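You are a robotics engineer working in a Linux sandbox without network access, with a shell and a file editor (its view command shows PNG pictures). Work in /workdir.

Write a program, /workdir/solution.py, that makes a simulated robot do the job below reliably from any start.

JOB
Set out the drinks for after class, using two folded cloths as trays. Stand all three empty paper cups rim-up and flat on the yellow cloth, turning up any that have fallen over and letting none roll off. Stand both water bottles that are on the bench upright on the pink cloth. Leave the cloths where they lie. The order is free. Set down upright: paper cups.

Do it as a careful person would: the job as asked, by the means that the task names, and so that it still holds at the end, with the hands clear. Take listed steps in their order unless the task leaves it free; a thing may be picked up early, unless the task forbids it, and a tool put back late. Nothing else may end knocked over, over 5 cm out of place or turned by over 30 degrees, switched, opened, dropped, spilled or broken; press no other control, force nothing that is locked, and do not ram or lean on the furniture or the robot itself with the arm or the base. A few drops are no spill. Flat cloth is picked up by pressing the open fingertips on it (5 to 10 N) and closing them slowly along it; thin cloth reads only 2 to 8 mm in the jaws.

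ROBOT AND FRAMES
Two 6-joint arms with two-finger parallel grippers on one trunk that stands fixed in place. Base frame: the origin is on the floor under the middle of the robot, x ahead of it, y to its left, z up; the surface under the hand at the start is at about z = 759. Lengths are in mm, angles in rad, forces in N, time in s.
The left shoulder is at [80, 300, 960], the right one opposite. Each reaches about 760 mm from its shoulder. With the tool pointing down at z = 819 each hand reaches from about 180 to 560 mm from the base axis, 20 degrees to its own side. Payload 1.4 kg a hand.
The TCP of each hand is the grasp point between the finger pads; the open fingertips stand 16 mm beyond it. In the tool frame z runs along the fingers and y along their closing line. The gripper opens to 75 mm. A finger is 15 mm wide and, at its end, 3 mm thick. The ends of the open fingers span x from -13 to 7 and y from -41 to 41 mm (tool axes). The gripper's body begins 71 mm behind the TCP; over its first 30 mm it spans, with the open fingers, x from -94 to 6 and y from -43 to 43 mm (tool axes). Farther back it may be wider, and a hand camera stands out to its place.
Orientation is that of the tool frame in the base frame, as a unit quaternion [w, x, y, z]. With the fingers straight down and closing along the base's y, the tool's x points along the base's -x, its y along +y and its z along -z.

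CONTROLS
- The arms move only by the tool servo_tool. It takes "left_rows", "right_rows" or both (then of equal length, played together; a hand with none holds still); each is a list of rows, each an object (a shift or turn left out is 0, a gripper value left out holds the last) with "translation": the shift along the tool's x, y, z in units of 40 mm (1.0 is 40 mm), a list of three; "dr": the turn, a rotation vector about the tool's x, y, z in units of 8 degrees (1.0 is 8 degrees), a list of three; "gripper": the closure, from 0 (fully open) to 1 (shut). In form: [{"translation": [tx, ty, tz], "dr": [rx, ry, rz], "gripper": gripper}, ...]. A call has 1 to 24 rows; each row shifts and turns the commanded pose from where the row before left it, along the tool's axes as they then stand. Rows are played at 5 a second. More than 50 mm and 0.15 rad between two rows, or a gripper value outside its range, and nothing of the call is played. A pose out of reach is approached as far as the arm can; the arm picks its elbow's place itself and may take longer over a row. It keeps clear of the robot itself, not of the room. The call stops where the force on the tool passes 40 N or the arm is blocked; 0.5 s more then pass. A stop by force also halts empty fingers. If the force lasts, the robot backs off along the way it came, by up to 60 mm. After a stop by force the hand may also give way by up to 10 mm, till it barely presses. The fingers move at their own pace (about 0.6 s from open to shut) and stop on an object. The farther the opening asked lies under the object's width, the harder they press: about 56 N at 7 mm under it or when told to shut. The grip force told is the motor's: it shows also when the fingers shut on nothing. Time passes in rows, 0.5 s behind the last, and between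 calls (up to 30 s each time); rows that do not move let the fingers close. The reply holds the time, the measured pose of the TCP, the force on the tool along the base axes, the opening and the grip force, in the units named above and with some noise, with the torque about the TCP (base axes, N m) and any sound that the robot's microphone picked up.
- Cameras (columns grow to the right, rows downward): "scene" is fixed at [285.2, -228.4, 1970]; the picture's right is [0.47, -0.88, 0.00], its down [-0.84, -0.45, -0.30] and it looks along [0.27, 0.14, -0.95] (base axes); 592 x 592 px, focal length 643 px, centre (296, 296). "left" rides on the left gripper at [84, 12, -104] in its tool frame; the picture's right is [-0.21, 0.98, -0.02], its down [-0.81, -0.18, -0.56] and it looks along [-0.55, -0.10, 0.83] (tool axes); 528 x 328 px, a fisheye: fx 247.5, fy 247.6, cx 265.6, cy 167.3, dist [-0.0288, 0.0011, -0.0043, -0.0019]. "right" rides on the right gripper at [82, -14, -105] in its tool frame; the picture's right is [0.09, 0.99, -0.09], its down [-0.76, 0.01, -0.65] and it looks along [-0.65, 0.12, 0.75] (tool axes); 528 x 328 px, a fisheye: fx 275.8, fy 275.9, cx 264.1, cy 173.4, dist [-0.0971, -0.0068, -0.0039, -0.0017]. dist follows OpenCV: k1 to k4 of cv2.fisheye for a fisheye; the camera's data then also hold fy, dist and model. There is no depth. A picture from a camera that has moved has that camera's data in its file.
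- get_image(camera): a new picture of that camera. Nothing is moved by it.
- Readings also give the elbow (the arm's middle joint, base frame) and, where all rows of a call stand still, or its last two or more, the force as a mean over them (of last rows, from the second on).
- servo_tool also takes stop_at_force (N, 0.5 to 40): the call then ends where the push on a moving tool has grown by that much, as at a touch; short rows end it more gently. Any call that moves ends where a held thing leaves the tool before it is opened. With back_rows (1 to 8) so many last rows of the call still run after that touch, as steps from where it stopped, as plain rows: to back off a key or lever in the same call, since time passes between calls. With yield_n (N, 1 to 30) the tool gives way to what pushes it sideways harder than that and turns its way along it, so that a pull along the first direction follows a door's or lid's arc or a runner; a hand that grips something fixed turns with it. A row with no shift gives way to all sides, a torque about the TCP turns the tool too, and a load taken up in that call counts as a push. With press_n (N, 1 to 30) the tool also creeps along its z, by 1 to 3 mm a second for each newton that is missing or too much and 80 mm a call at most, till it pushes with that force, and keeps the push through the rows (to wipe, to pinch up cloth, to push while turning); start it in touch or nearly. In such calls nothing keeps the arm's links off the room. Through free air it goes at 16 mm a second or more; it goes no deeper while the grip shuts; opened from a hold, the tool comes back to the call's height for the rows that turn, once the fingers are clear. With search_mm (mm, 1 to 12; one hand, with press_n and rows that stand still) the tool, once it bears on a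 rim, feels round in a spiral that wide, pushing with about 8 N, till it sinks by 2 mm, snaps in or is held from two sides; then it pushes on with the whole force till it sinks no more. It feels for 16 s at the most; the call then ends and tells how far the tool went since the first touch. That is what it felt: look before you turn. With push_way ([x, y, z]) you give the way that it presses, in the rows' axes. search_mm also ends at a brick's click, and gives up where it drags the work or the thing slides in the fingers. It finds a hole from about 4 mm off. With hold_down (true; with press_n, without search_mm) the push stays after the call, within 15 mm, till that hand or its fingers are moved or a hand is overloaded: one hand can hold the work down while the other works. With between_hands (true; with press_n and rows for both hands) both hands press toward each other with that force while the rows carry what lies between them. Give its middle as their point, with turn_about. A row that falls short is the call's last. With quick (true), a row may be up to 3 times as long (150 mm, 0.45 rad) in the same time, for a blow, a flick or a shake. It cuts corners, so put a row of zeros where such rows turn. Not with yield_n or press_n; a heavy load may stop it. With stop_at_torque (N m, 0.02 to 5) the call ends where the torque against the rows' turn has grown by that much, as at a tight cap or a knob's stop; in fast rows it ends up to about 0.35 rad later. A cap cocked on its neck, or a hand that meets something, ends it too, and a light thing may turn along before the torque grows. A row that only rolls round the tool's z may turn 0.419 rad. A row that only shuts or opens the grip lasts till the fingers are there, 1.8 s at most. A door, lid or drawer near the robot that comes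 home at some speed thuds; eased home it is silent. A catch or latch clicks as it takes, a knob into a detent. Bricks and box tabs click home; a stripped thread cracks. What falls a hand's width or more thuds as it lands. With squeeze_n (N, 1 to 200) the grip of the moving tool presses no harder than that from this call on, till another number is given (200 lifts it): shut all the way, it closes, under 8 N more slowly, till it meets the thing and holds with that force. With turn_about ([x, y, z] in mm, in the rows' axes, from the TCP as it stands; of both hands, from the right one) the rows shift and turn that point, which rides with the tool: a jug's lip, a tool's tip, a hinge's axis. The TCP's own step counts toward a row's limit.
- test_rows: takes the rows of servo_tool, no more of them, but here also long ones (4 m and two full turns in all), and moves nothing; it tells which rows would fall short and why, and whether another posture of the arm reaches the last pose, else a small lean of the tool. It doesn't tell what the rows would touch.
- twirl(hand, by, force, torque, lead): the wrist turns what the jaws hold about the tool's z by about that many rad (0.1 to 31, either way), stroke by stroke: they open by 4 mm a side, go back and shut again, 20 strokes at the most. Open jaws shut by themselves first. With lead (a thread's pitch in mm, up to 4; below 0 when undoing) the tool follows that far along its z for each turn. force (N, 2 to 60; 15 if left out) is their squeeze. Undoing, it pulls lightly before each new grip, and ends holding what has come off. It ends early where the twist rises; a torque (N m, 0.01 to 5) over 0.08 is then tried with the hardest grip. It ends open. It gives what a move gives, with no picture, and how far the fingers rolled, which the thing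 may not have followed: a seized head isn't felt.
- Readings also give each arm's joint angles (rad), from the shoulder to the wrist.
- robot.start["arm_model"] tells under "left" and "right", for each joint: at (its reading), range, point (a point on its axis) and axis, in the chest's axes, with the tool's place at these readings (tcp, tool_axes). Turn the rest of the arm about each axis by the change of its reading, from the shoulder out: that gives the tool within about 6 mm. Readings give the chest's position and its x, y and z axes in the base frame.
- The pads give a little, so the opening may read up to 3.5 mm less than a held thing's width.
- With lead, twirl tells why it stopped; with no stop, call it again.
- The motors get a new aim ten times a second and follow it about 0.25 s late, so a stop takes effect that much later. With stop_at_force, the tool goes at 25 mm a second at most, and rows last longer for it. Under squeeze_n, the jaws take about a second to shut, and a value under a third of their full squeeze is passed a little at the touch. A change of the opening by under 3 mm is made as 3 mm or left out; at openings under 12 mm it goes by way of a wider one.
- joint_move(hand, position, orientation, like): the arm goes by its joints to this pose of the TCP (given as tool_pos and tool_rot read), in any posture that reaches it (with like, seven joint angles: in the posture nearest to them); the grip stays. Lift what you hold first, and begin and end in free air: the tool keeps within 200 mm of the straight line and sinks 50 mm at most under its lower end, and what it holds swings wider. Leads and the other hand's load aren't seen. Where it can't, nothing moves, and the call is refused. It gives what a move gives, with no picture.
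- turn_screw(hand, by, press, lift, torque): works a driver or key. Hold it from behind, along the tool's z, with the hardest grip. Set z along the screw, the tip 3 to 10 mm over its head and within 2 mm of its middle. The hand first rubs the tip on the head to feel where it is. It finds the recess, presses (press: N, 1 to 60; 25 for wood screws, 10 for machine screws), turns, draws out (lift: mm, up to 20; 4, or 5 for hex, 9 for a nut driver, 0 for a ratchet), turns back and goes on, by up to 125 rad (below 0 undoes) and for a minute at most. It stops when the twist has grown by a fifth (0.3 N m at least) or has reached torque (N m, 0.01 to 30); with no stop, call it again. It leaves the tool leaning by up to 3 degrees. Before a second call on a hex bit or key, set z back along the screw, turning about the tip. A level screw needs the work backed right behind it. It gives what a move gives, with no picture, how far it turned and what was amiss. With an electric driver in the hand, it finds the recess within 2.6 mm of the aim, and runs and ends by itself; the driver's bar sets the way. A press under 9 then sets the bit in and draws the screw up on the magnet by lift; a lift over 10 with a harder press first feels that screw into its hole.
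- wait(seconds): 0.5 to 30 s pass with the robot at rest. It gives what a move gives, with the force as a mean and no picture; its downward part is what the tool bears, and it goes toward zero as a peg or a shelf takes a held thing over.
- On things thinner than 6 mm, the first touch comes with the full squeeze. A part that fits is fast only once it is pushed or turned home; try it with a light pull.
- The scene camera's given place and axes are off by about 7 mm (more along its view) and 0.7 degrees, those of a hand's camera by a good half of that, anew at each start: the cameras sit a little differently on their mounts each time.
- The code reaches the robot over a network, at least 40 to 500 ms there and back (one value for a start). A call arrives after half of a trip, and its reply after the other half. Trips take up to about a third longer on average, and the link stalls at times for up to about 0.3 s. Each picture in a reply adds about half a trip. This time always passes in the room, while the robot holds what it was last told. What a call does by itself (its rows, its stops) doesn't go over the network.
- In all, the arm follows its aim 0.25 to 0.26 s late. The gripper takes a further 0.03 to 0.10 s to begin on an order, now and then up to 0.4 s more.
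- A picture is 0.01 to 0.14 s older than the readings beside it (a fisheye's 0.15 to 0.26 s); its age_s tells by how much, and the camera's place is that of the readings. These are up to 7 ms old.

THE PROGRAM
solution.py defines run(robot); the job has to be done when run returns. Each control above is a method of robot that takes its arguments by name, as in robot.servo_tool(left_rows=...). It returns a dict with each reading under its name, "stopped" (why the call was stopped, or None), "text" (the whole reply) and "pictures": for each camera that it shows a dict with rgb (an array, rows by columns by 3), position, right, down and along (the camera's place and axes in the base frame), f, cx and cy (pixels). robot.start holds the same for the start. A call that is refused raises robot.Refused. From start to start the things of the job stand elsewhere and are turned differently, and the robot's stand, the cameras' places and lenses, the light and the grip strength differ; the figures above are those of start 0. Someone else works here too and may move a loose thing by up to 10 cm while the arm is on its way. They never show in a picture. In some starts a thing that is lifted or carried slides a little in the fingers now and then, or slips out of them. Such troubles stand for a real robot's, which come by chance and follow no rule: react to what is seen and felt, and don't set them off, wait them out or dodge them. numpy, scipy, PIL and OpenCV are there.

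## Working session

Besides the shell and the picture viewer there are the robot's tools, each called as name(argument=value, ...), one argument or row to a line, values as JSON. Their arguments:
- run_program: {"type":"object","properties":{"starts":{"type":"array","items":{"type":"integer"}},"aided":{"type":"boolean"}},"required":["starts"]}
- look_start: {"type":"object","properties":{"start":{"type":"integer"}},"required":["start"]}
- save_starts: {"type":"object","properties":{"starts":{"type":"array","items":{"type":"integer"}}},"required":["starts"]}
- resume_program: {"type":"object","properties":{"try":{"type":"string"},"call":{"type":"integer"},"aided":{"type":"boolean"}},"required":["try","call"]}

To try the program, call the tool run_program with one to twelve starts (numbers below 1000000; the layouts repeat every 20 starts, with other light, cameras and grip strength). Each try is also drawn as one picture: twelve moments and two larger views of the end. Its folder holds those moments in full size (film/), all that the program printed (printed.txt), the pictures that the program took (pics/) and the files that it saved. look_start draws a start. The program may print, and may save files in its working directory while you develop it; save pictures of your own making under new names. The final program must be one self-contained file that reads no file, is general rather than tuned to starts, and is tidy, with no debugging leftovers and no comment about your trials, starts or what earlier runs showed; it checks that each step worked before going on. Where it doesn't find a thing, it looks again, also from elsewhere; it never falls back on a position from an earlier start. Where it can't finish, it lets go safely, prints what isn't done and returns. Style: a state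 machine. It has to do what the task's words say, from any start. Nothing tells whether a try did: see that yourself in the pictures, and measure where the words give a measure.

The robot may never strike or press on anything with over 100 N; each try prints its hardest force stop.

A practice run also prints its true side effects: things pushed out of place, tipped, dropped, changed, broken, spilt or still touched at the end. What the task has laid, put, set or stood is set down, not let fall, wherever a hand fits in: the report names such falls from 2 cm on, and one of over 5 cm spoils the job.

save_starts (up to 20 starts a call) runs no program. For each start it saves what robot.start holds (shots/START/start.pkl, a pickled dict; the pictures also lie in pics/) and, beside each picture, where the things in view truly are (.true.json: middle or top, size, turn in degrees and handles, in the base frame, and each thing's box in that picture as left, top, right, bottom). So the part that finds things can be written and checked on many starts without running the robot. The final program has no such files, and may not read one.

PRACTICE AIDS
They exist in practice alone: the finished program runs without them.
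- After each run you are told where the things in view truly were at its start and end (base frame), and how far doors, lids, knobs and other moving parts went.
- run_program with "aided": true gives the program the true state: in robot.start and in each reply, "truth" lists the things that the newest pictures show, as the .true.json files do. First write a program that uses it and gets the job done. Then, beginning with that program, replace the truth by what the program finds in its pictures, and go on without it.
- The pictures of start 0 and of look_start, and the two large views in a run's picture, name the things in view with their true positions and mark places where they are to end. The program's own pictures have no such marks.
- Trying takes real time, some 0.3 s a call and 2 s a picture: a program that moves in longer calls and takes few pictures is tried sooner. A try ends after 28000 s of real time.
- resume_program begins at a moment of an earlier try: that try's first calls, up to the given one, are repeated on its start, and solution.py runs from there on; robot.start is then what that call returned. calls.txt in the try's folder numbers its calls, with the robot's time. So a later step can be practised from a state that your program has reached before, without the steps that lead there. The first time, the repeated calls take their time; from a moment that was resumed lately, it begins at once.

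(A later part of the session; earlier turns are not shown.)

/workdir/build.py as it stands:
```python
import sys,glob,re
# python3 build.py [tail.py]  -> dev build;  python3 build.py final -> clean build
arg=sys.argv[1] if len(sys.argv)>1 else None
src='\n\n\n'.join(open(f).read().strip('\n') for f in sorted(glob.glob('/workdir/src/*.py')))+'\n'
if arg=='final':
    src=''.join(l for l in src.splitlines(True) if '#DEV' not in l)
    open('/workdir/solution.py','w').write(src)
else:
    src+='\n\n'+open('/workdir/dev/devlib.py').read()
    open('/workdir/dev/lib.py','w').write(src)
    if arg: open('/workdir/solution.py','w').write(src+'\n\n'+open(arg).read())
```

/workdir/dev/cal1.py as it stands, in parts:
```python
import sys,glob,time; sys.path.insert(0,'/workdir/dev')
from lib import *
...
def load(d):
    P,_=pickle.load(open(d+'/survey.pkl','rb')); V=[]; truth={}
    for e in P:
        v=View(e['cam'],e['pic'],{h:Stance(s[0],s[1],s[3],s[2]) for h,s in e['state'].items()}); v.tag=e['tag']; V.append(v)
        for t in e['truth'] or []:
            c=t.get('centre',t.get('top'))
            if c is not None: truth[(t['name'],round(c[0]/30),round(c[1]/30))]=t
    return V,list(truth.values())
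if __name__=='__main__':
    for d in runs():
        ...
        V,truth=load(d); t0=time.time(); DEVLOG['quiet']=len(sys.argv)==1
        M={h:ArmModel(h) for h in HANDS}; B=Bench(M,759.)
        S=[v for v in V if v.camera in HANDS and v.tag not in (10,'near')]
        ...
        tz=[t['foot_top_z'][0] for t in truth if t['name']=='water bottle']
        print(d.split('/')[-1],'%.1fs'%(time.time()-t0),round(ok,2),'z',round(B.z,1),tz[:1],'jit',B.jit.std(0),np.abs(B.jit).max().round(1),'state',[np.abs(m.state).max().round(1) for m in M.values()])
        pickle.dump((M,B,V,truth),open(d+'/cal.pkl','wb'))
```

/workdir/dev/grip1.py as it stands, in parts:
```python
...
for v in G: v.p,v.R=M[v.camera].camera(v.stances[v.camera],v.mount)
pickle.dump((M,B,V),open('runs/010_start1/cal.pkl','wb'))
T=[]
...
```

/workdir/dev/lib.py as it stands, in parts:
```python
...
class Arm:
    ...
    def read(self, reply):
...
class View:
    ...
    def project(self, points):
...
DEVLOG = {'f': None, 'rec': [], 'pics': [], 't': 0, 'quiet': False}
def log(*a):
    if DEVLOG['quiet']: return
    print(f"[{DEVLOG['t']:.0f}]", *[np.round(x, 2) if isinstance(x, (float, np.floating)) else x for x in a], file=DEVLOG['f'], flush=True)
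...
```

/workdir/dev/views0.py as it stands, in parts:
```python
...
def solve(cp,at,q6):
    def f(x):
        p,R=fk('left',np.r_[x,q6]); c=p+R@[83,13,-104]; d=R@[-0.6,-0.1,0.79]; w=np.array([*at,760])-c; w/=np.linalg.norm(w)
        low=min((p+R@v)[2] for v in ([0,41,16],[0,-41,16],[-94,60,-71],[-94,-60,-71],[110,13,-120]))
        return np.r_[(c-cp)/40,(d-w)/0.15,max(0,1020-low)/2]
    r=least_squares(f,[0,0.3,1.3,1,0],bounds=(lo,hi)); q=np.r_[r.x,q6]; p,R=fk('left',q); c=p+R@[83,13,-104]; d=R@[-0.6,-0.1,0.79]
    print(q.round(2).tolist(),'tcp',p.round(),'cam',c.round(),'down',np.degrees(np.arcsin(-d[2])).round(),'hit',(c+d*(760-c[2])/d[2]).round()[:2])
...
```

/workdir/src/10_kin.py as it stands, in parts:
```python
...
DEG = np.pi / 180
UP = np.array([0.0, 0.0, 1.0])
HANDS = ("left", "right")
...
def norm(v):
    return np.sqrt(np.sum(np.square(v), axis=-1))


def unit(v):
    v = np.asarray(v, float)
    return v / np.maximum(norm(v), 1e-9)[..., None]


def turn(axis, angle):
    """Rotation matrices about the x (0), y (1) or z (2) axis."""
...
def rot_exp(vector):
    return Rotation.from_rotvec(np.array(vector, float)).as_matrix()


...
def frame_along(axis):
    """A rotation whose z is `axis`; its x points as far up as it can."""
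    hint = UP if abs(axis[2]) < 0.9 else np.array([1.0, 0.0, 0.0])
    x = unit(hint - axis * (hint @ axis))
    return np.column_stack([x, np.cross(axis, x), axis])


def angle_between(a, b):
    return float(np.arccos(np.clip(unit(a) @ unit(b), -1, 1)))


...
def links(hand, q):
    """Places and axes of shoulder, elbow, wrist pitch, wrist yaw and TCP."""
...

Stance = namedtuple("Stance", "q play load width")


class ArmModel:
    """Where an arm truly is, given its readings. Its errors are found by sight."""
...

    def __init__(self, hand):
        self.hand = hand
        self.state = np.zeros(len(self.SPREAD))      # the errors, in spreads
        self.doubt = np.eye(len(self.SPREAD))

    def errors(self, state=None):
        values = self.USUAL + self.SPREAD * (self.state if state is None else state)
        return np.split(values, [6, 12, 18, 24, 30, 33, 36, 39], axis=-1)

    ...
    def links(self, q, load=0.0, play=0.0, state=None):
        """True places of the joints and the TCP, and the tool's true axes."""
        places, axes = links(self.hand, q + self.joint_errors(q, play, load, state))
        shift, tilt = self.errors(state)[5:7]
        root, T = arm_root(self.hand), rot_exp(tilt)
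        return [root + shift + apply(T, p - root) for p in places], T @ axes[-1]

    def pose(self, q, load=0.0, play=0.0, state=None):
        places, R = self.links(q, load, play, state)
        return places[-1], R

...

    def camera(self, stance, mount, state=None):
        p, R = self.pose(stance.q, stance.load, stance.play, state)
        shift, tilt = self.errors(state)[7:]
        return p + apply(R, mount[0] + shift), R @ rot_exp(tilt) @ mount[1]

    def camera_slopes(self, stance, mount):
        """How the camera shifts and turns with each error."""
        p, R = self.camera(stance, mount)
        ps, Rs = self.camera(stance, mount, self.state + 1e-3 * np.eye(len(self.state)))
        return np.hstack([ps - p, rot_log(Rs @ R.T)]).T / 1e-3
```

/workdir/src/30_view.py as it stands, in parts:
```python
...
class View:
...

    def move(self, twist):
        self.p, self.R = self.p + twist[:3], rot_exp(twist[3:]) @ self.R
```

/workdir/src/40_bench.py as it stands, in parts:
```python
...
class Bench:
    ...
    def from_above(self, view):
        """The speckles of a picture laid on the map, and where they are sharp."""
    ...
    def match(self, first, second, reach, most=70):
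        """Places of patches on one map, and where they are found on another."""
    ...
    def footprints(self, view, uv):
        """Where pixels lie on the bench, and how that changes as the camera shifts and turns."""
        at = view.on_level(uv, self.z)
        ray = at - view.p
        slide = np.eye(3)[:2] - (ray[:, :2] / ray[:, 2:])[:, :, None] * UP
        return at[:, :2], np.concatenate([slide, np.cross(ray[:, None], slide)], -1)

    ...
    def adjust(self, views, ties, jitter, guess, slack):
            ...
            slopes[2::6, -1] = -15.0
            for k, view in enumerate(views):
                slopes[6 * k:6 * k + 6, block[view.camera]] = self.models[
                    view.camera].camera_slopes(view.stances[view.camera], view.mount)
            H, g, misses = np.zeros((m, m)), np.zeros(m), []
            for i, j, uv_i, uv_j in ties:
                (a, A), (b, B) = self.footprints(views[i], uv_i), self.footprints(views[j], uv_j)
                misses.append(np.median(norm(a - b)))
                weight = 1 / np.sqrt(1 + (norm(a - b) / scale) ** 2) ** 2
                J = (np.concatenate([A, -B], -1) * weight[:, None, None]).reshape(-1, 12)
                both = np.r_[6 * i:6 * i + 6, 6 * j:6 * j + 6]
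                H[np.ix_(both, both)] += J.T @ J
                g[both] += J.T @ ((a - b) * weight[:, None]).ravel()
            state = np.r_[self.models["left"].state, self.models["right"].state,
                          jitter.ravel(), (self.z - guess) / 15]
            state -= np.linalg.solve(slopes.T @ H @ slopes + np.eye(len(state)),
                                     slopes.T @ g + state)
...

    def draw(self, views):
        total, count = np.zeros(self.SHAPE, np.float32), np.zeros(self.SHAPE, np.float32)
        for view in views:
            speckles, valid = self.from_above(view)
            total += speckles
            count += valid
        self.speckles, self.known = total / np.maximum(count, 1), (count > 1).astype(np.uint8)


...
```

View /workdir/my/a.png

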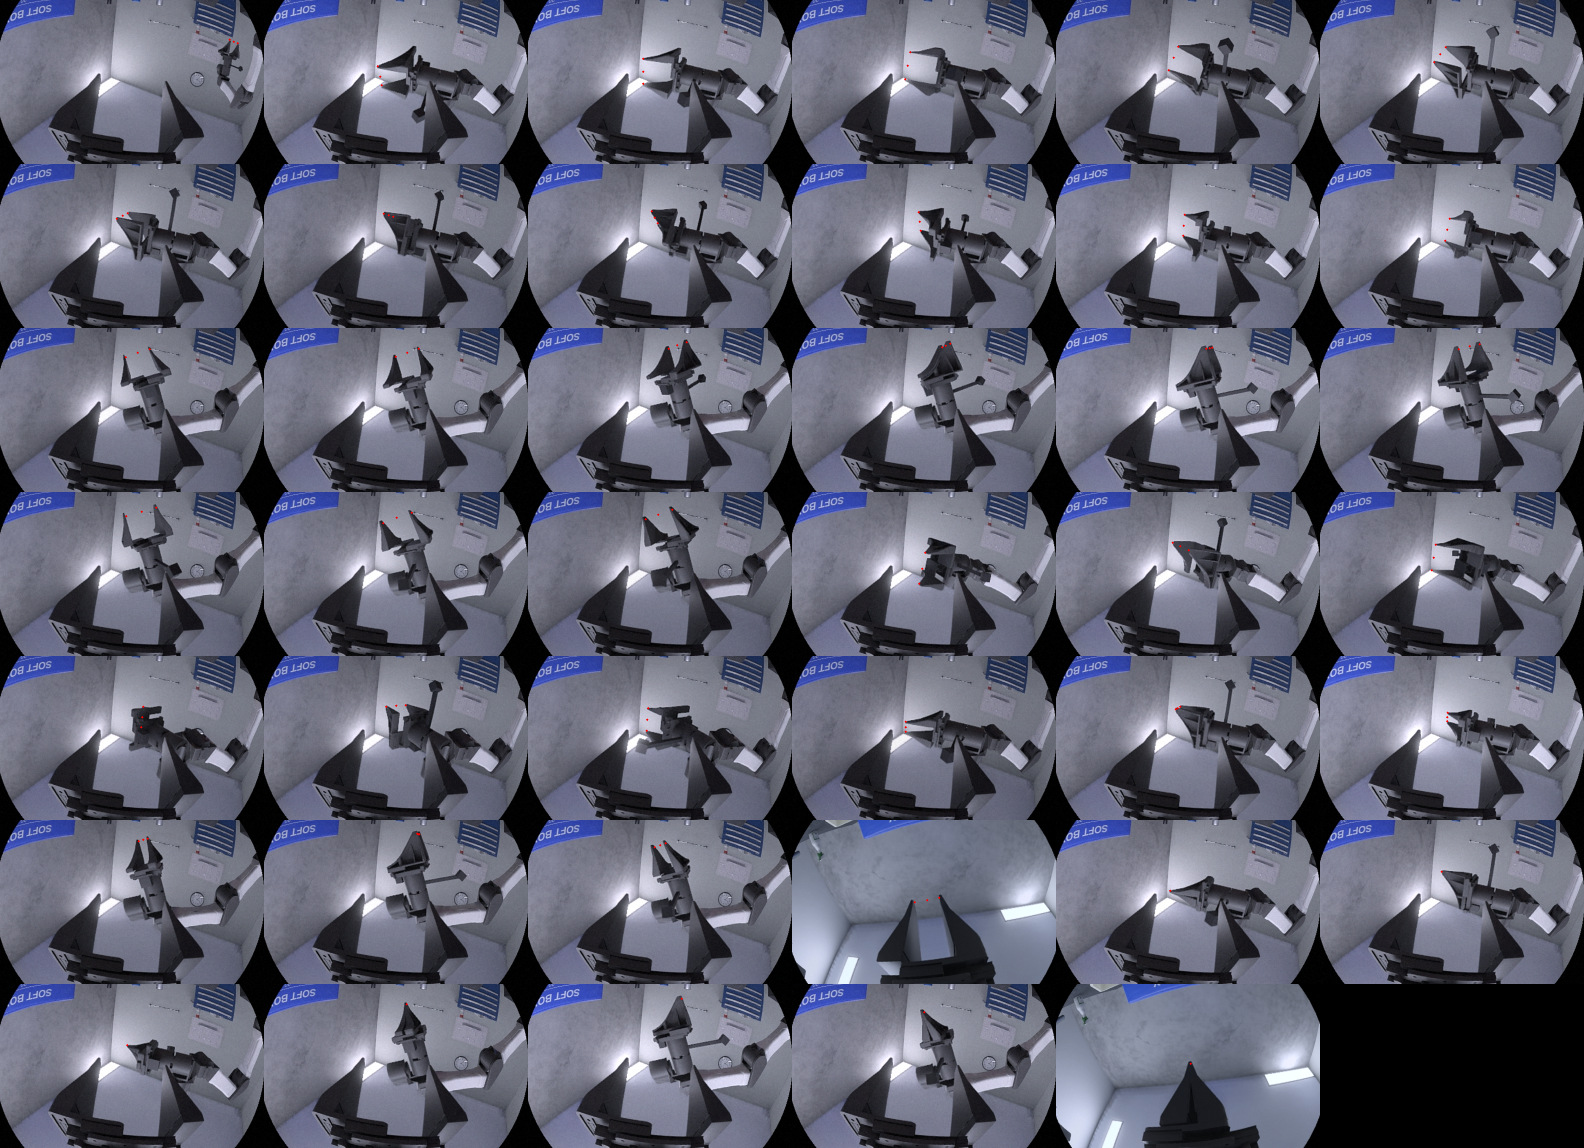

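```bash
cd /workdir && cat > dev/grip2.py <<'E'
import sys; sys.path.insert(0,'/workdir/dev')
from cal1 import *
M,B,V=pickle.load(open('runs/010_start1/cal.pkl','rb'))
bg=[v for v in V if v.tag=='bg'][0].grey.astype(np.float32)
G=[v for v in V if v.tag=='grip']
def warp(v,O,ax,ay,W,H,k):
    s=v.stances['left']; p,R=M['left'].pose(s.q,0,s.play)
    a,b=np.meshgrid(np.arange(W*k)/k,np.arange(H*k)/k)
    P=np.array(O)+a[...,None]*np.array(ax)+b[...,None]*np.array(ay)
    im=cv2.remap(v.rgb[...,::-1],v.project(p+P@R.T).astype(np.float32),None,cv2.INTER_CUBIC)
    im=(255*(im/255.)**0.6).astype(np.uint8)
    o0,o1=np.dot(O,ax),np.dot(O,ay)
    for t in range(0,W,20): cv2.line(im,(t*k,0),(t*k,H*k),(0,200,0) if o0+t else (0,0,255),1); cv2.putText(im,str(int((o0+t)*sum(ax))),(t*k+2,12),0,.4,(0,0,255))
    for t in range(0,H,20): cv2.line(im,(0,t*k),(W*k,t*k),(0,200,0) if o1+t else (0,0,255),1); cv2.putText(im,str(int((o1+t)*sum(ay))),(2,t*k+12),0,.4,(0,0,255))
    cv2.putText(im,str((R.T@(v.p-p)).round()),(60,40),0,.6,(255,0,0),2)
    return im
if __name__=='__main__':
  for i,v in enumerate(G):
    s=v.stances['left']; p,R=M['left'].pose(s.q,0,s.play); print(i,(R.T@(v.p-p)).round(),s.width,end='; ')
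  a=warp(G[15],[-120,-30,40],[1,0,0],[0,0,-1],260,260,3)
  b=warp(G[11],[0,-100,40],[0,1,0],[0,0,-1],200,260,3)
  c=warp(G[39],[-120,0,40],[1,0,0],[0,0,-1],260,160,3)
  d=warp(G[35],[0,-100,40],[0,1,0],[0,0,-1],200,160,3)
  cv2.imwrite('my/a.png',np.vstack([np.hstack([a,b]),np.hstack([c,d])]))
  # hull
  xs,ys,zs=np.arange(-120,130,1.),np.arange(-90,90,1.),np.array([14,8,0,-10,-20,-30,-40,-50,-60,-70,-80,-90,-100,-115,-130,-160.])
  P=np.stack(np.meshgrid(zs,ys,xs,indexing='ij')[::-1],-1); out=np.zeros(P.shape[:-1])
  for v in G:
    s=v.stances['left']
    if s.width<70: continue
    p,R=M['left'].pose(s.q,0,s.play); g=v.grey.astype(np.float32); k=np.median((g/np.maximum(bg,1))[bg>90])
    free=((g>0.82*k*bg)&(bg>95)).astype(np.float32)
    uv=v.project(p+P@R.T).astype(np.float32)
    out+=np.array([cv2.remap(free,u,None,cv2.INTER_LINEAR) for u in uv])
  T=[]
  for z,o in zip(zs,out):
    im=cv2.cvtColor(cv2.resize(np.clip(o*110,0,255).astype(np.uint8),None,fx=1.5,fy=1.5),cv2.COLOR_GRAY2BGR)
    for t in range(0,250,20): cv2.line(im,(int(t*1.5),0),(int(t*1.5),270),(0,200,0) if t!=120 else (0,0,255),1)
    for t in range(10,180,20): cv2.line(im,(0,int(t*1.5)),(375,int(t*1.5)),(0,200,0) if t!=90 else (0,0,255),1)
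    cv2.putText(im,'z=%d'%z,(250,30),0,.7,(255,0,0),2); T.append(im)
  cv2.imwrite('my/b.png',np.vstack([np.hstack(T[i:i+4]) for i in range(0,16,4)]))
E
python3 dev/grip2.py
```

```text
0 [ 222.  256. -142.] 75.0; 1 [ 292.  150. -143.] 75.0; 2 [ 323.   22. -144.] 75.0; 3 [ 296. -138. -141.] 75.0; 4 [ 209. -266. -144.] 75.0; 5 [ 101. -337. -143.] 75.0; 6 [ -23. -366. -143.] 75.0; 7 [-177. -342. -143.] 75.0; 8 [-311. -252. -144.] 75.0; 9 [-381. -146. -143.] 75.0; 10 [-410.  -20. -143.] 75.0; 11 [-393.   11.    3.] 75.0; 12 [-376. -111.    7.] 75.0; 13 [-278. -258.   -7.] 75.0; 14 [-117. -341.   -2.] 75.0; 15 [  68. -332.    6.] 75.0; 16 [ 215. -233.    0.] 75.0; 17 [297. -74.  -4.] 75.0; 18 [288. 110.   4.] 75.0; 19 [268. 153.  -4.] 75.0; 20 [221.  99. 182.] 75.0; 21 [  59. -263.  184.] 75.0; 22 [-306. -104.  185.] 75.0; 23 [-270. -158. -318.] 75.0; 24 [ 108. -228. -318.] 75.0; 25 [ 185.  149. -316.] 75.0; 26 [ 288.  146. -142.] 29.5; 27 [ 104. -333. -140.] 29.5; 28 [-378. -144. -140.] 29.5; 29 [-374. -103.   -5.] 29.5; 30 [  58. -330.   -9.] 29.5; 31 [285. 109.   4.] 29.5; 32 [ 290.  144. -143.] 0.0; 33 [ 102. -335. -144.] 0.0; 34 [-379. -144. -143.] 0.0; 35 [-373. -104.   -5.] 0.0; 36 [  57. -329.   -7.] 0.0; 37 [285. 110.  10.] 0.0; Traceback (most recent call last):
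  File "/workdir/dev/grip2.py", line 22, in <module>
    c=warp(G[39],[-120,0,40],[1,0,0],[0,0,-1],260,160,3)
           ~^^^^
IndexError: list index out of range
```

View /workdir/my/a.png

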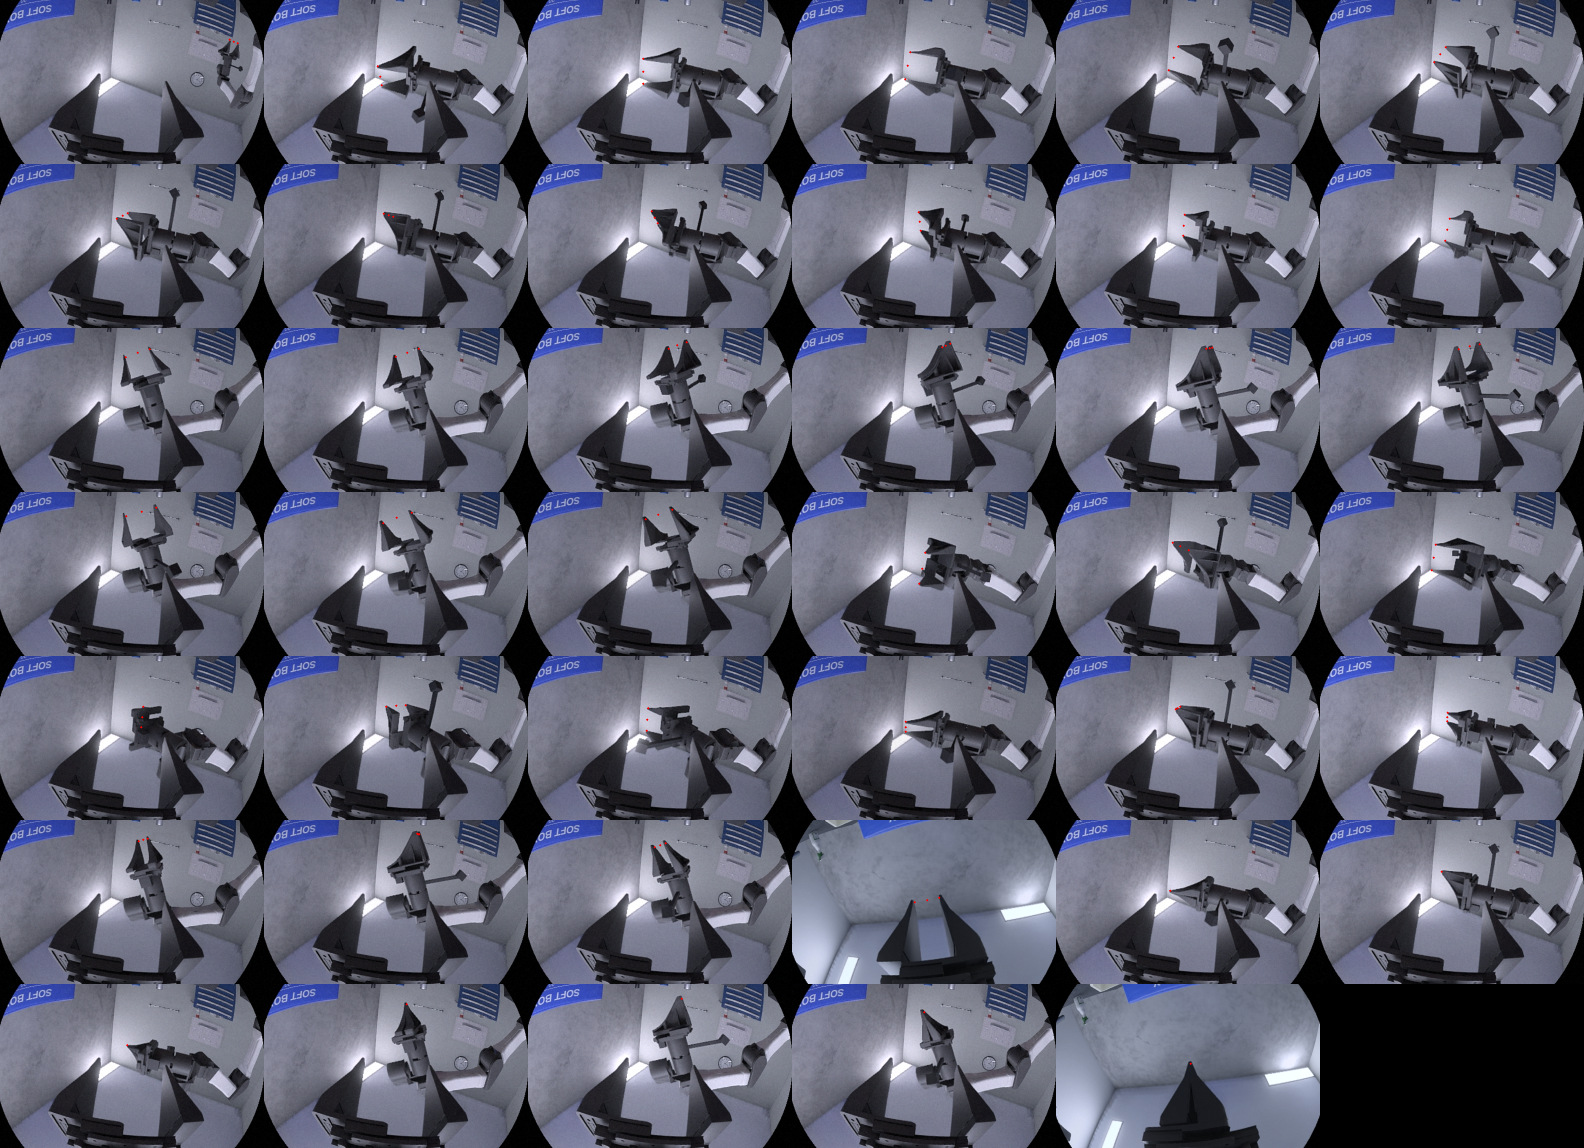

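View /workdir/my/b.png

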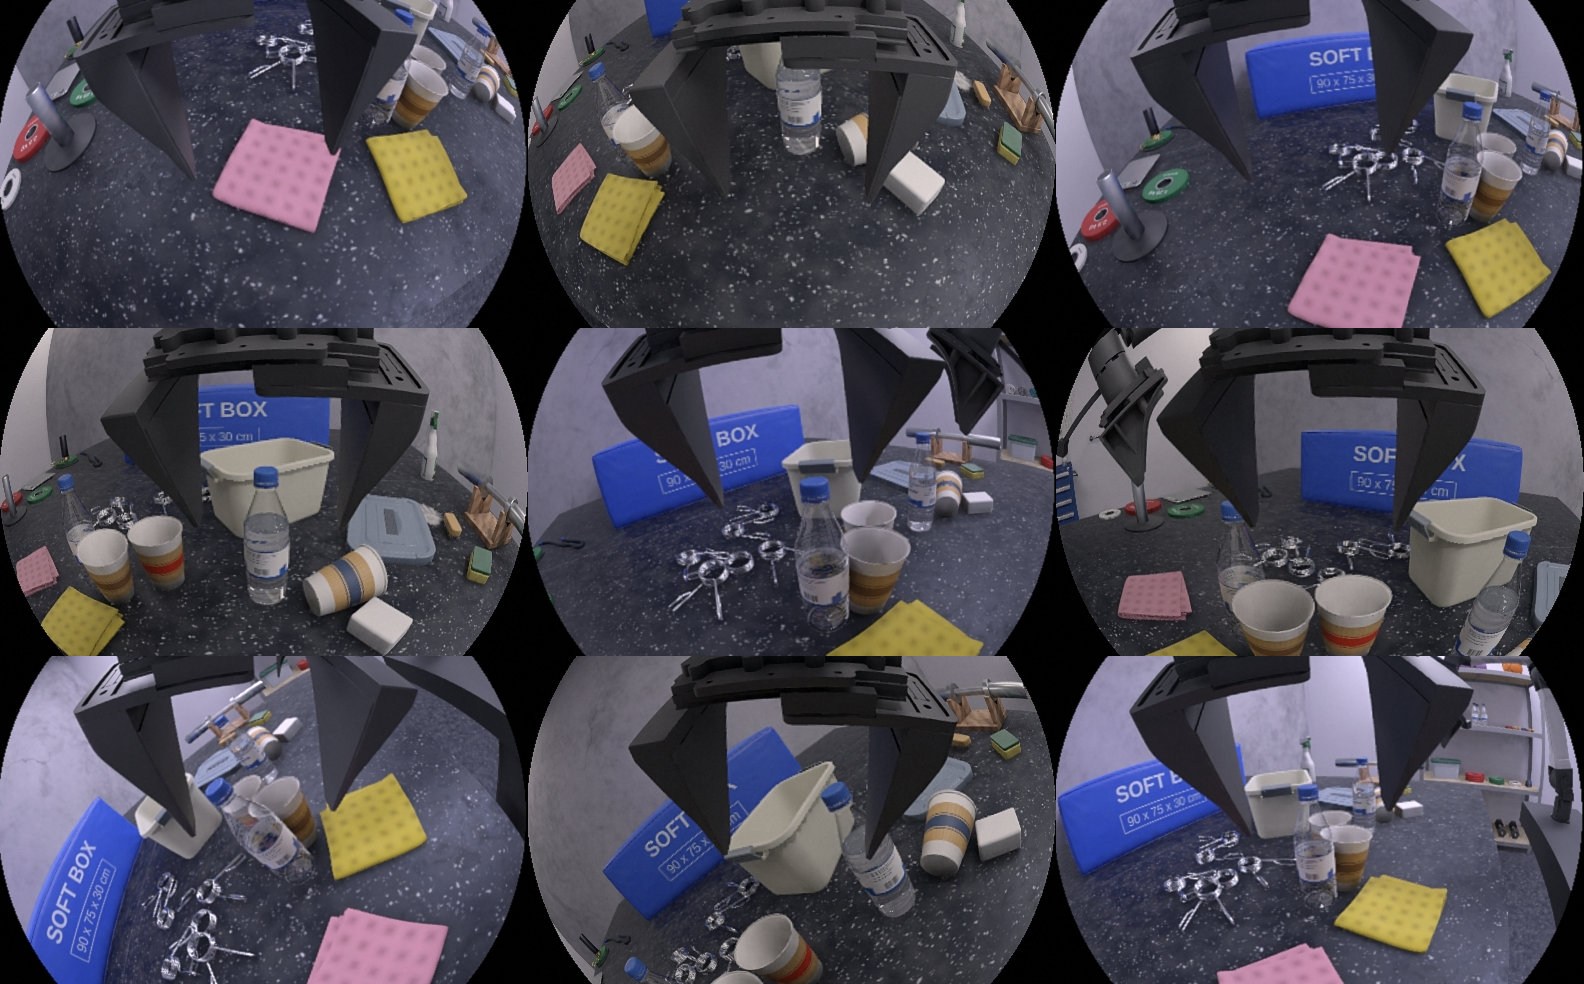

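```bash
cd /workdir && sed -i 's/G\[39\]/G[36]/' dev/grip2.py && python3 dev/grip2.py >/dev/null
```

```text
(no output)
```

View /workdir/my/a.png

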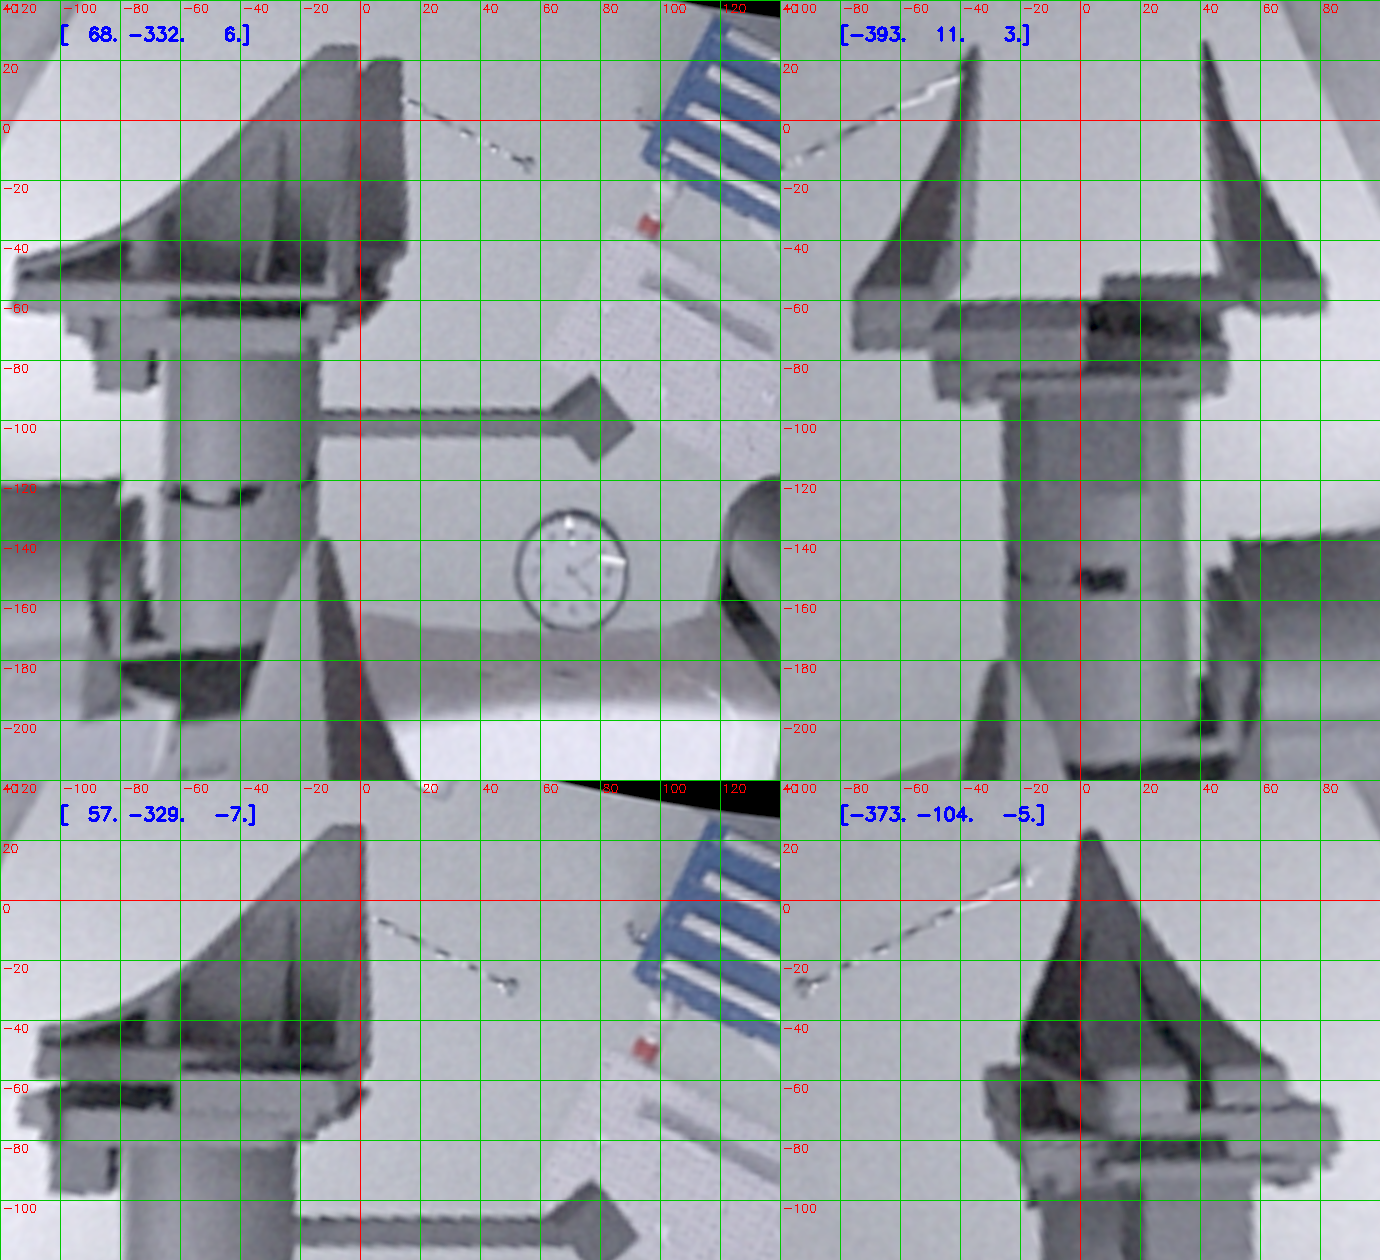

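View /workdir/my/b.png

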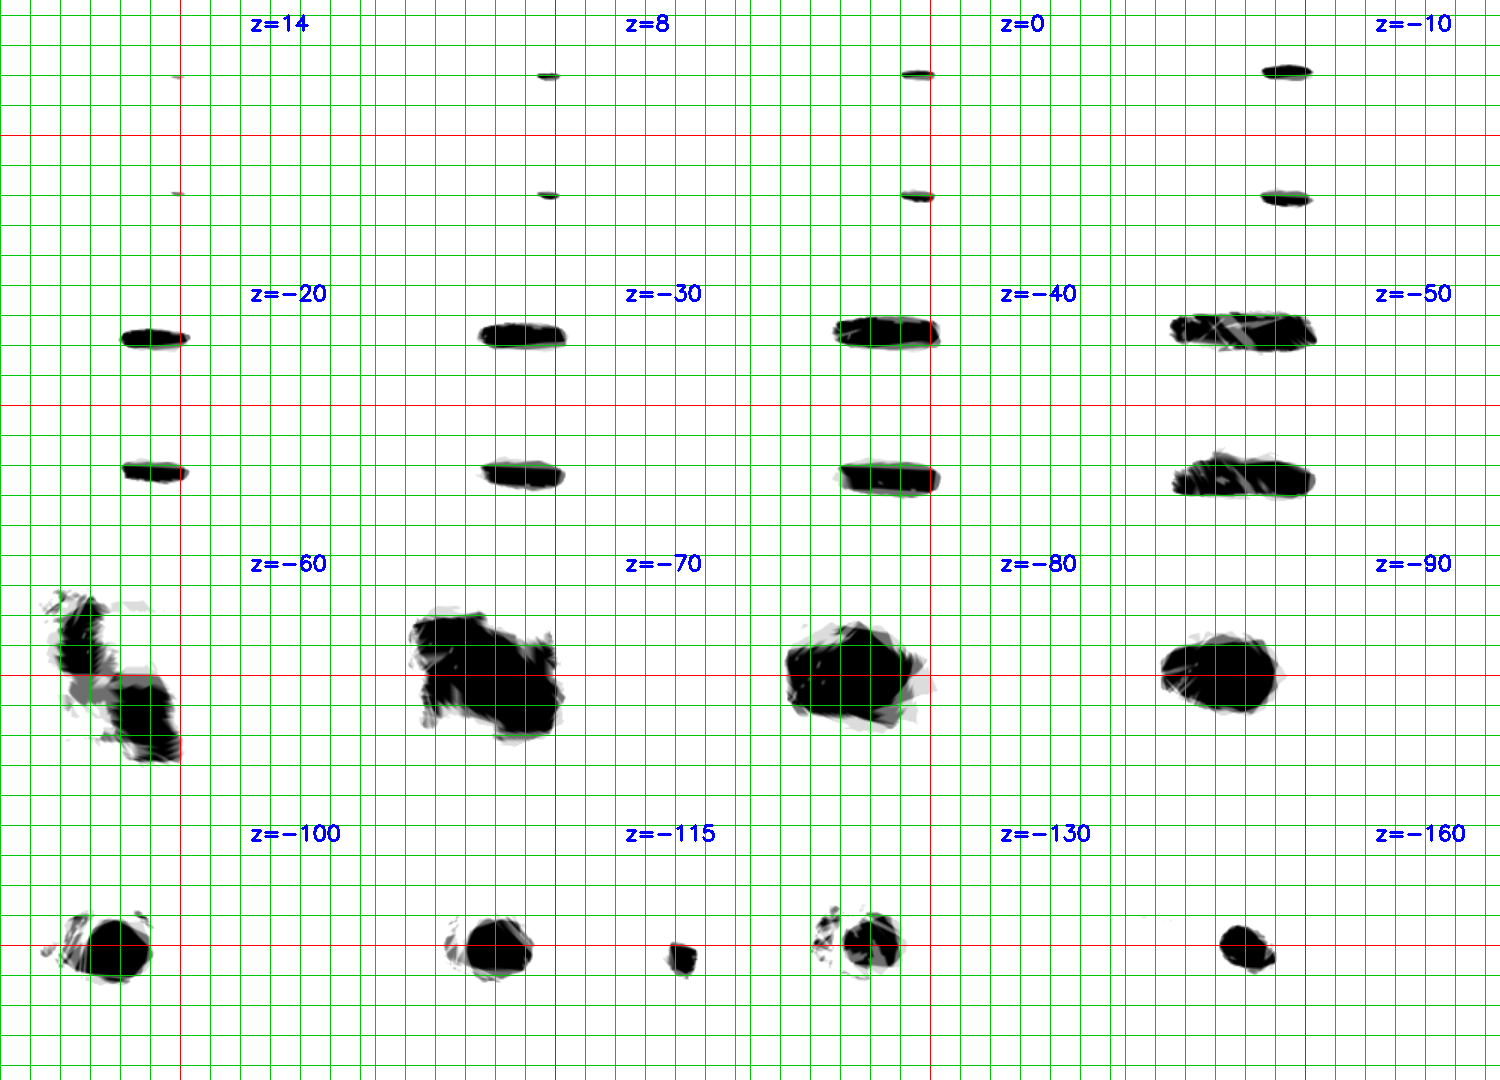

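```bash
cd /workdir && python3 - <<'E'
s=open('src/10_kin.py').read()
s=s.replace('''

Stance = namedtuple''','''

# Sections of a finger in the tool's axes: z, its slanted edge's x, its thickness.
FINGER = np.array([[16, -8, 3], [8, -14, 4], [0, -20, 6], [-10, -29, 9], [-20, -40, 12],
                   [-31, -53, 16], [-41, -70, 20], [-51, -94, 25], [-68, -94, 27]], float)
FINGER_EDGE = 6.0


def finger_sections(width, side):
    """Points round each section of one finger."""
    return [np.array([[x, side * (width / 2 + y), z] for y in (0, thick)
                      for x in np.linspace(FINGER_EDGE, edge, 2 + int(-edge / 19))])
            for z, edge, thick in FINGER]


def hand_balls(camera):
    """Balls (x, y, z, radius) round the gripper's body and its camera, in the tool's axes."""
    eye = camera + [8.0, 0.0, -9.0]
    foot = np.array([-15.0, 0.0, eye[2]])
    return np.array([[x, y, -77, 19] for x in (-80, -44, -8) for y in (-32, 0, 32)]
                    + [[-44, 0, z, 32] for z in (-108, -138, -170)]
                    + [[*(foot + t * (eye - foot)), 9] for t in (0.2, 0.45, 0.7)] + [[*eye, 18]])


def arm_balls(places, R):
    """Balls round the forearm and the wrist's motors."""
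    _, elbow, wrist, knuckle, _ = places
    out = unit(np.cross(unit(knuckle - wrist), np.cross(UP, wrist - places[0])))
    centres = [elbow + t * (wrist - elbow) for t in (0, 0.25, 0.45, 0.65, 0.82, 1)]
    centres += [wrist + 45 * out, knuckle + 45 * out, knuckle + 78 * out]
    return np.stack(centres, -2), np.array([55, 42, 36, 36, 36, 45, 36, 36, 36.0])


Stance = namedtuple''')
s=s.replace("def arm_balls(places, R):","def arm_balls(places):")
open('src/10_kin.py','w').write(s)
s=open('src/30_view.py').read()
s=s.replace('''    def move(self, twist):''','''    def disc(self, mask, centre, radius):
        """Paint what a ball covers."""
        sight = centre - self.p
        if norm(sight) > 1.1 * radius and unit(sight) @ self.R[:, 2] > 0.1:
            rim = ring(12) @ frame_along(unit(sight)).T * radius / np.sqrt(
                1 - (radius / norm(sight)) ** 2)
            self.hull(mask, centre + rim)

    def hull(self, mask, points, value=1):
        corners = np.clip(self.project(points), -2000, 2000) * 8
        cv2.fillConvexPoly(mask, cv2.convexHull(corners.astype(np.int32)), value, shift=3)

    def robot_mask(self, models):
        """The pixels that show the robot's arms, or lie outside the lens."""
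        mask = np.zeros(self.grey.shape, np.uint8)
        for hand, stance in self.stances.items():
            model = models[hand]
            places, R = model.links(stance.q, stance.load, stance.play)
            p = places[-1]
            if hand == self.camera:
                p, R = self.tool(model)
                self.hull(mask, p + np.array(list(itertools.product(
                    (-94, -40, 6), (-48, -16, 16, 48), (-62, -80, -100)))) @ R.T)
            else:
                for ball in hand_balls(model.mount[0]):
                    self.disc(mask, p + R @ ball[:3], ball[3] + 6)
            for centre, radius in zip(*arm_balls(places)):
                self.disc(mask, centre, radius + 8)
            for t in np.linspace(0, 1, 6):
                self.disc(mask, places[0] + t * (places[1] - places[0]), 55)
            for side in (-1, 1):
                sections = finger_sections(stance.width, side)
                for pair in zip(sections, sections[1:]):
                    self.hull(mask, p + np.vstack(pair) @ R.T)
        if self.dist is not None:
            dark = (cv2.blur(self.grey, (3, 3)) < 10).astype(np.uint8)
            mask |= cv2.morphologyEx(dark, cv2.MORPH_OPEN, np.ones((5, 5), np.uint8))
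        return cv2.dilate(mask, np.ones((5, 5), np.uint8))

    def tool(self, model):
        """The pose of the tool that carries this camera."""
        p, R = model.true_mount()
        return self.p - self.R @ R.T @ p, self.R @ R.T

    def move(self, twist):''')
open('src/30_view.py','w').write(s)
s=open('src/10_kin.py').read()
s=s.replace('''def angle_between''','''def ring(count):
    """Unit vectors evenly round the z axis."""
    return turn(2, np.arange(count) * 2 * np.pi / count)[..., 0]


def angle_between''')
s=s.replace('''    def __init__(self, hand):
        self.hand = hand
''','''    def __init__(self, hand, mount):
        self.hand, self.mount = hand, mount          # the camera's pose on the tool, as told
''')
s=s.replace('''    def camera(self, stance, mount, state=None):''','''    def true_mount(self):
        shift, tilt = self.errors()[7:]
        return self.mount[0] + shift, rot_exp(tilt) @ self.mount[1]

    def camera(self, stance, mount, state=None):''')
open('src/10_kin.py','w').write(s)
s=open('src/40_bench.py').read()
s=s.replace('''    def draw(self, views):''','''    def locate(self, view):
        """Place a new picture on the map, and learn from it about the arm. True if it fits."""
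        model = self.models.get(view.camera)
        if model:
            stance = view.stances[view.camera]
            view.p, view.R = model.camera(stance, view.mount)
            slopes = model.camera_slopes(stance, view.mount)
            model.doubt[:6, :6] += np.diag((0.05 * DEG / model.SPREAD[:6]) ** 2)
            doubt = slopes @ model.doubt @ slopes.T + np.diag(self.JITTER ** 2)
        else:
            doubt = np.diag([10.0] * 3 + [DEG] * 3) ** 2
        expected, twist = (view.p, view.R), np.zeros(6)
        for reach in (16 if model else 36, 4):
            found = self.match(self.from_above(view), (self.speckles, self.known), reach, 120)
            if not found:
                view.p, view.R = expected
                return False
            uv = view.project(found[0])
            for scale in np.geomspace(reach, 0.7, 6):
                at, A = self.footprints(view, uv)
                miss = at - found[1][:, :2]
                weight = 1 / (1 + (norm(miss) / scale) ** 2) / 0.5
                J = (A * weight[:, None, None]).reshape(-1, 6)
                twist -= np.linalg.solve(doubt @ J.T @ J + np.eye(6),
                                         doubt @ J.T @ (miss * weight[:, None]).ravel() + twist)
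                view.p, view.R = expected
                view.move(twist)
        log('   locate', view.camera, len(uv), np.median(norm(miss)), twist[:3], twist[3:] / DEG)  #DEV
        if np.median(norm(miss)) > 1.2:
            view.p, view.R = expected
            return False
        if model:
            cross = model.doubt @ slopes.T
            model.state = model.state + cross @ np.linalg.solve(doubt, twist)
            model.doubt -= cross @ np.linalg.solve(doubt + np.linalg.inv(J.T @ J), cross.T)
        return True

    def draw(self, views):''')
s=s.replace("weight = 1 / np.sqrt(1 + (norm(a - b) / scale) ** 2) ** 2","weight = 1 / (1 + (norm(a - b) / scale) ** 2)")
open('src/40_bench.py','w').write(s)
s=open('dev/cal1.py').read()
s=s.replace("M={h:ArmModel(h) for h in HANDS}","M={h:ArmModel(h,[v for v in V if v.camera==h][0].mount) for h in HANDS}")
s=s.replace("        pickle.dump((M,B","        DEVLOG['quiet']=False\n        for v in V:\n            if v.tag in ('near','scene'): v.ok=B.locate(v); v.ok or print('   FAIL',v.tag)\n        pickle.dump((M,B")
s=s.replace("'jit',B.jit.std(0),np.abs(B.jit).max().round(1),'state',[np.abs(m.state).max().round(1) for m in M.values()])","'jit',np.abs(B.jit).max().round(1))")
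open('dev/cal1.py','w').write(s)
E
python3 build.py && python3 dev/cal1.py; python3 - <<'E'
import sys; sys.path.insert(0,'dev')
from cal1 import *
T=[]
for d,tags in (('runs/008_start1',(0,5,'scene')),('runs/008_start5',(7,2,'scene')),('runs/007_start38',(6,8,'scene'))):
    M,B,V,t=pickle.load(open(d+'/cal.pkl','rb'))
    for tag in tags:
        v=[v for v in V if v.tag==tag][-1 if tag in(5,2) else 0]; m=v.robot_mask(M); im=(255*(v.rgb[...,::-1]/255.)**.6).astype(np.uint8)
        im[(m-cv2.erode(m,np.ones((3,3))))>0]=(0,0,255); T.append(cv2.resize(im,(528,328)))
cv2.imwrite('my/a.png',np.vstack([np.hstack(T[i:i+3]) for i in range(0,9,3)]))
E
```

```text
007_start0 7.3s 1.0 z 761.8 [758.0] jit 2.5
[0]    locate scene 111 0.19 [-11.9   -0.79   0.36] [ 0.69  0.15 -0.11]
[0]    locate left 90 0.17 [0.46 0.35 1.37] [-0.03  0.01  0.05]
[0]    locate left 74 0.13 [ 0.25  0.22 -0.11] [-0.05  0.01 -0.02]
[0]    locate left 74 0.14 [ 0.07 -1.07  0.31] [-0.03  0.01 -0.17]
[0]    locate left 48 0.15 [-2.27  1.13 -0.99] [0.05 0.18 0.12]
[0]    locate left 120 0.18 [ 1.04 -0.89  0.57] [-0.01 -0.18 -0.17]
[0]    locate left 117 0.14 [ 0.22  0.17 -0.16] [ 0.06 -0.04  0.13]
[0]    locate left 100 0.17 [ 0.08 -0.45  0.55] [-0.01  0.07  0.08]
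[0]    locate left 101 0.16 [ 0.33  0.16 -0.22] [ 0.12 -0.08  0.05]
[0]    locate left 109 0.18 [-2.82  0.75 -0.95] [0.13 0.35 0.06]
[0]    locate left 117 0.17 [-2.06  0.88 -1.05] [0.07 0.07 0.07]
008_start1 7.3s 1.0 z 761.6 [761.0] jit 4.4
[0]    locate scene 87 0.22 [ 26.26 -11.75   7.61] [ 0.54  1.08 -0.61]
008_start2 7.3s 1.0 z 758.5 [756.0] jit 1.2
[0]    locate scene 104 0.17 [-0.81 -0.96 -4.85] [-0.53  0.02 -0.49]
009_start3 7.3s 1.0 z 770.3 [769.0] jit 1.2
[0]    locate scene 88 0.19 [-2.83 -6.26  7.61] [0.52 0.02 0.2 ]
008_start4 7.1s 1.0 z 768.8 [768.0] jit 2.0
[0]    locate scene 99 0.19 [3.16 8.46 5.85] [-0.68  0.29  0.38]
008_start5 7.1s 1.0 z 753.6 [753.0] jit 1.8
[0]    locate scene 94 0.34 [12.38  2.07  0.36] [ 0.34 -0.47  0.05]
008_start6 7.4s 1.0 z 763.2 [760.0] jit 3.4
[0]    locate scene 90 0.22 [-13.8   -4.6    3.05] [-0.04 -0.63 -0.01]
008_start7 7.5s 1.0 z 762.2 [759.0] jit 3.8
[0]    locate scene 104 0.14 [-10.79  -4.1    9.23] [ 0.27 -0.03 -0.71]
008_start8 7.4s 1.0 z 761.4 [758.0] jit 1.6
[0]    locate scene 88 0.16 [ -1.91 -16.41  11.86] [-0.18 -0.03 -1.  ]
008_start9 7.3s 1.0 z 754.2 [753.0] jit 1.4
[0]    locate scene 100 0.19 [ 6.42  0.25 -3.39] [ 0.04 -0.43 -0.42]
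009_start10 7.4s 1.0 z 772.5 [770.0] jit 1.6
[0]    locate scene 93 0.17 [ 1.22 -7.48 -2.86] [ 0.08 -0.56 -1.  ]
008_start11 7.4s 1.0 z 754.1 [751.0] jit 2.1
[0]    locate scene 97 0.17 [-14.49   1.3    2.19] [-0.05  0.06 -0.46]
009_start12 7.5s 1.0 z 760.4 [757.0] jit 1.1
[0]    locate scene 104 0.18 [ 2.32  2.02 -0.47] [ 0.55  0.13 -0.17]
008_start13 7.8s 1.0 z 771.0 [769.0] jit 1.5
[0]    locate scene 96 0.17 [ -0.88 -10.73   2.62] [-0.22  0.19  0.2 ]
008_start14 7.7s 1.0 z 756.2 [755.0] jit 1.6
[0]    locate scene 99 0.2 [ 8.03  6.71 -6.38] [-0.    0.29  0.2 ]
008_start15 7.7s 1.0 z 762.1 [759.0] jit 2.3
[0]    locate scene 103 0.24 [17.08 12.89 -4.46] [0.02 0.57 0.19]
009_start16 7.9s 1.0 z 765.4 [763.0] jit 1.8
[0]    locate scene 105 0.17 [ 3.33 10.75  4.3 ] [ 0.82  0.62 -0.21]
009_start17 7.7s 1.0 z 759.4 [757.0] jit 1.8
[0]    locate scene 107 0.14 [-7.49  2.9   5.24] [-0.33 -0.25 -0.37]
009_start19 7.5s 1.0 z 770.1 [767.0] jit 2.1
[0]    locate scene 84 0.25 [-7.74 -2.23  9.85] [-0.59  0.25 -0.06]
007_start38 7.8s 1.0 z 764.0 [761.0] jit 5.7
[0]    locate scene 70 0.42 [4.46 3.63 1.22] [0.22 0.61 0.8 ]
[0]    locate left 68 0.14 [ 1.5  -2.18  1.05] [-0.13 -0.04 -0.37]
[0]    locate left 57 0.24 [-2.46  2.1  -0.37] [-0.04  0.09  0.24]
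[0]    locate left 47 0.11 [ 0.05 -0.87  0.2 ] [-0.01  0.11 -0.19]
[0]    locate left 45 0.51 [-5.05  3.75 -1.43] [-0.15  0.34  0.55]
[0]    locate left 79 0.27 [ 4.49 -3.44  1.4 ] [-0.06 -0.46 -0.65]
[0]    locate left 75 0.19 [ 2.38 -0.07  1.14] [ 0.17 -0.24  0.1 ]
[0]    locate left 36 0.25 [-0.18 -0.16  0.08] [0.01 0.24 0.11]
[0]    locate left 32 0.15 [0.49 0.29 0.14] [ 0.2  -0.14 -0.05]
[0]    locate left 94 0.24 [-5.45  4.16 -1.49] [0.12 0.78 0.45]
[0]    locate left 109 0.22 [-2.26  1.84 -1.29] [-0.05  0.06  0.07]
```

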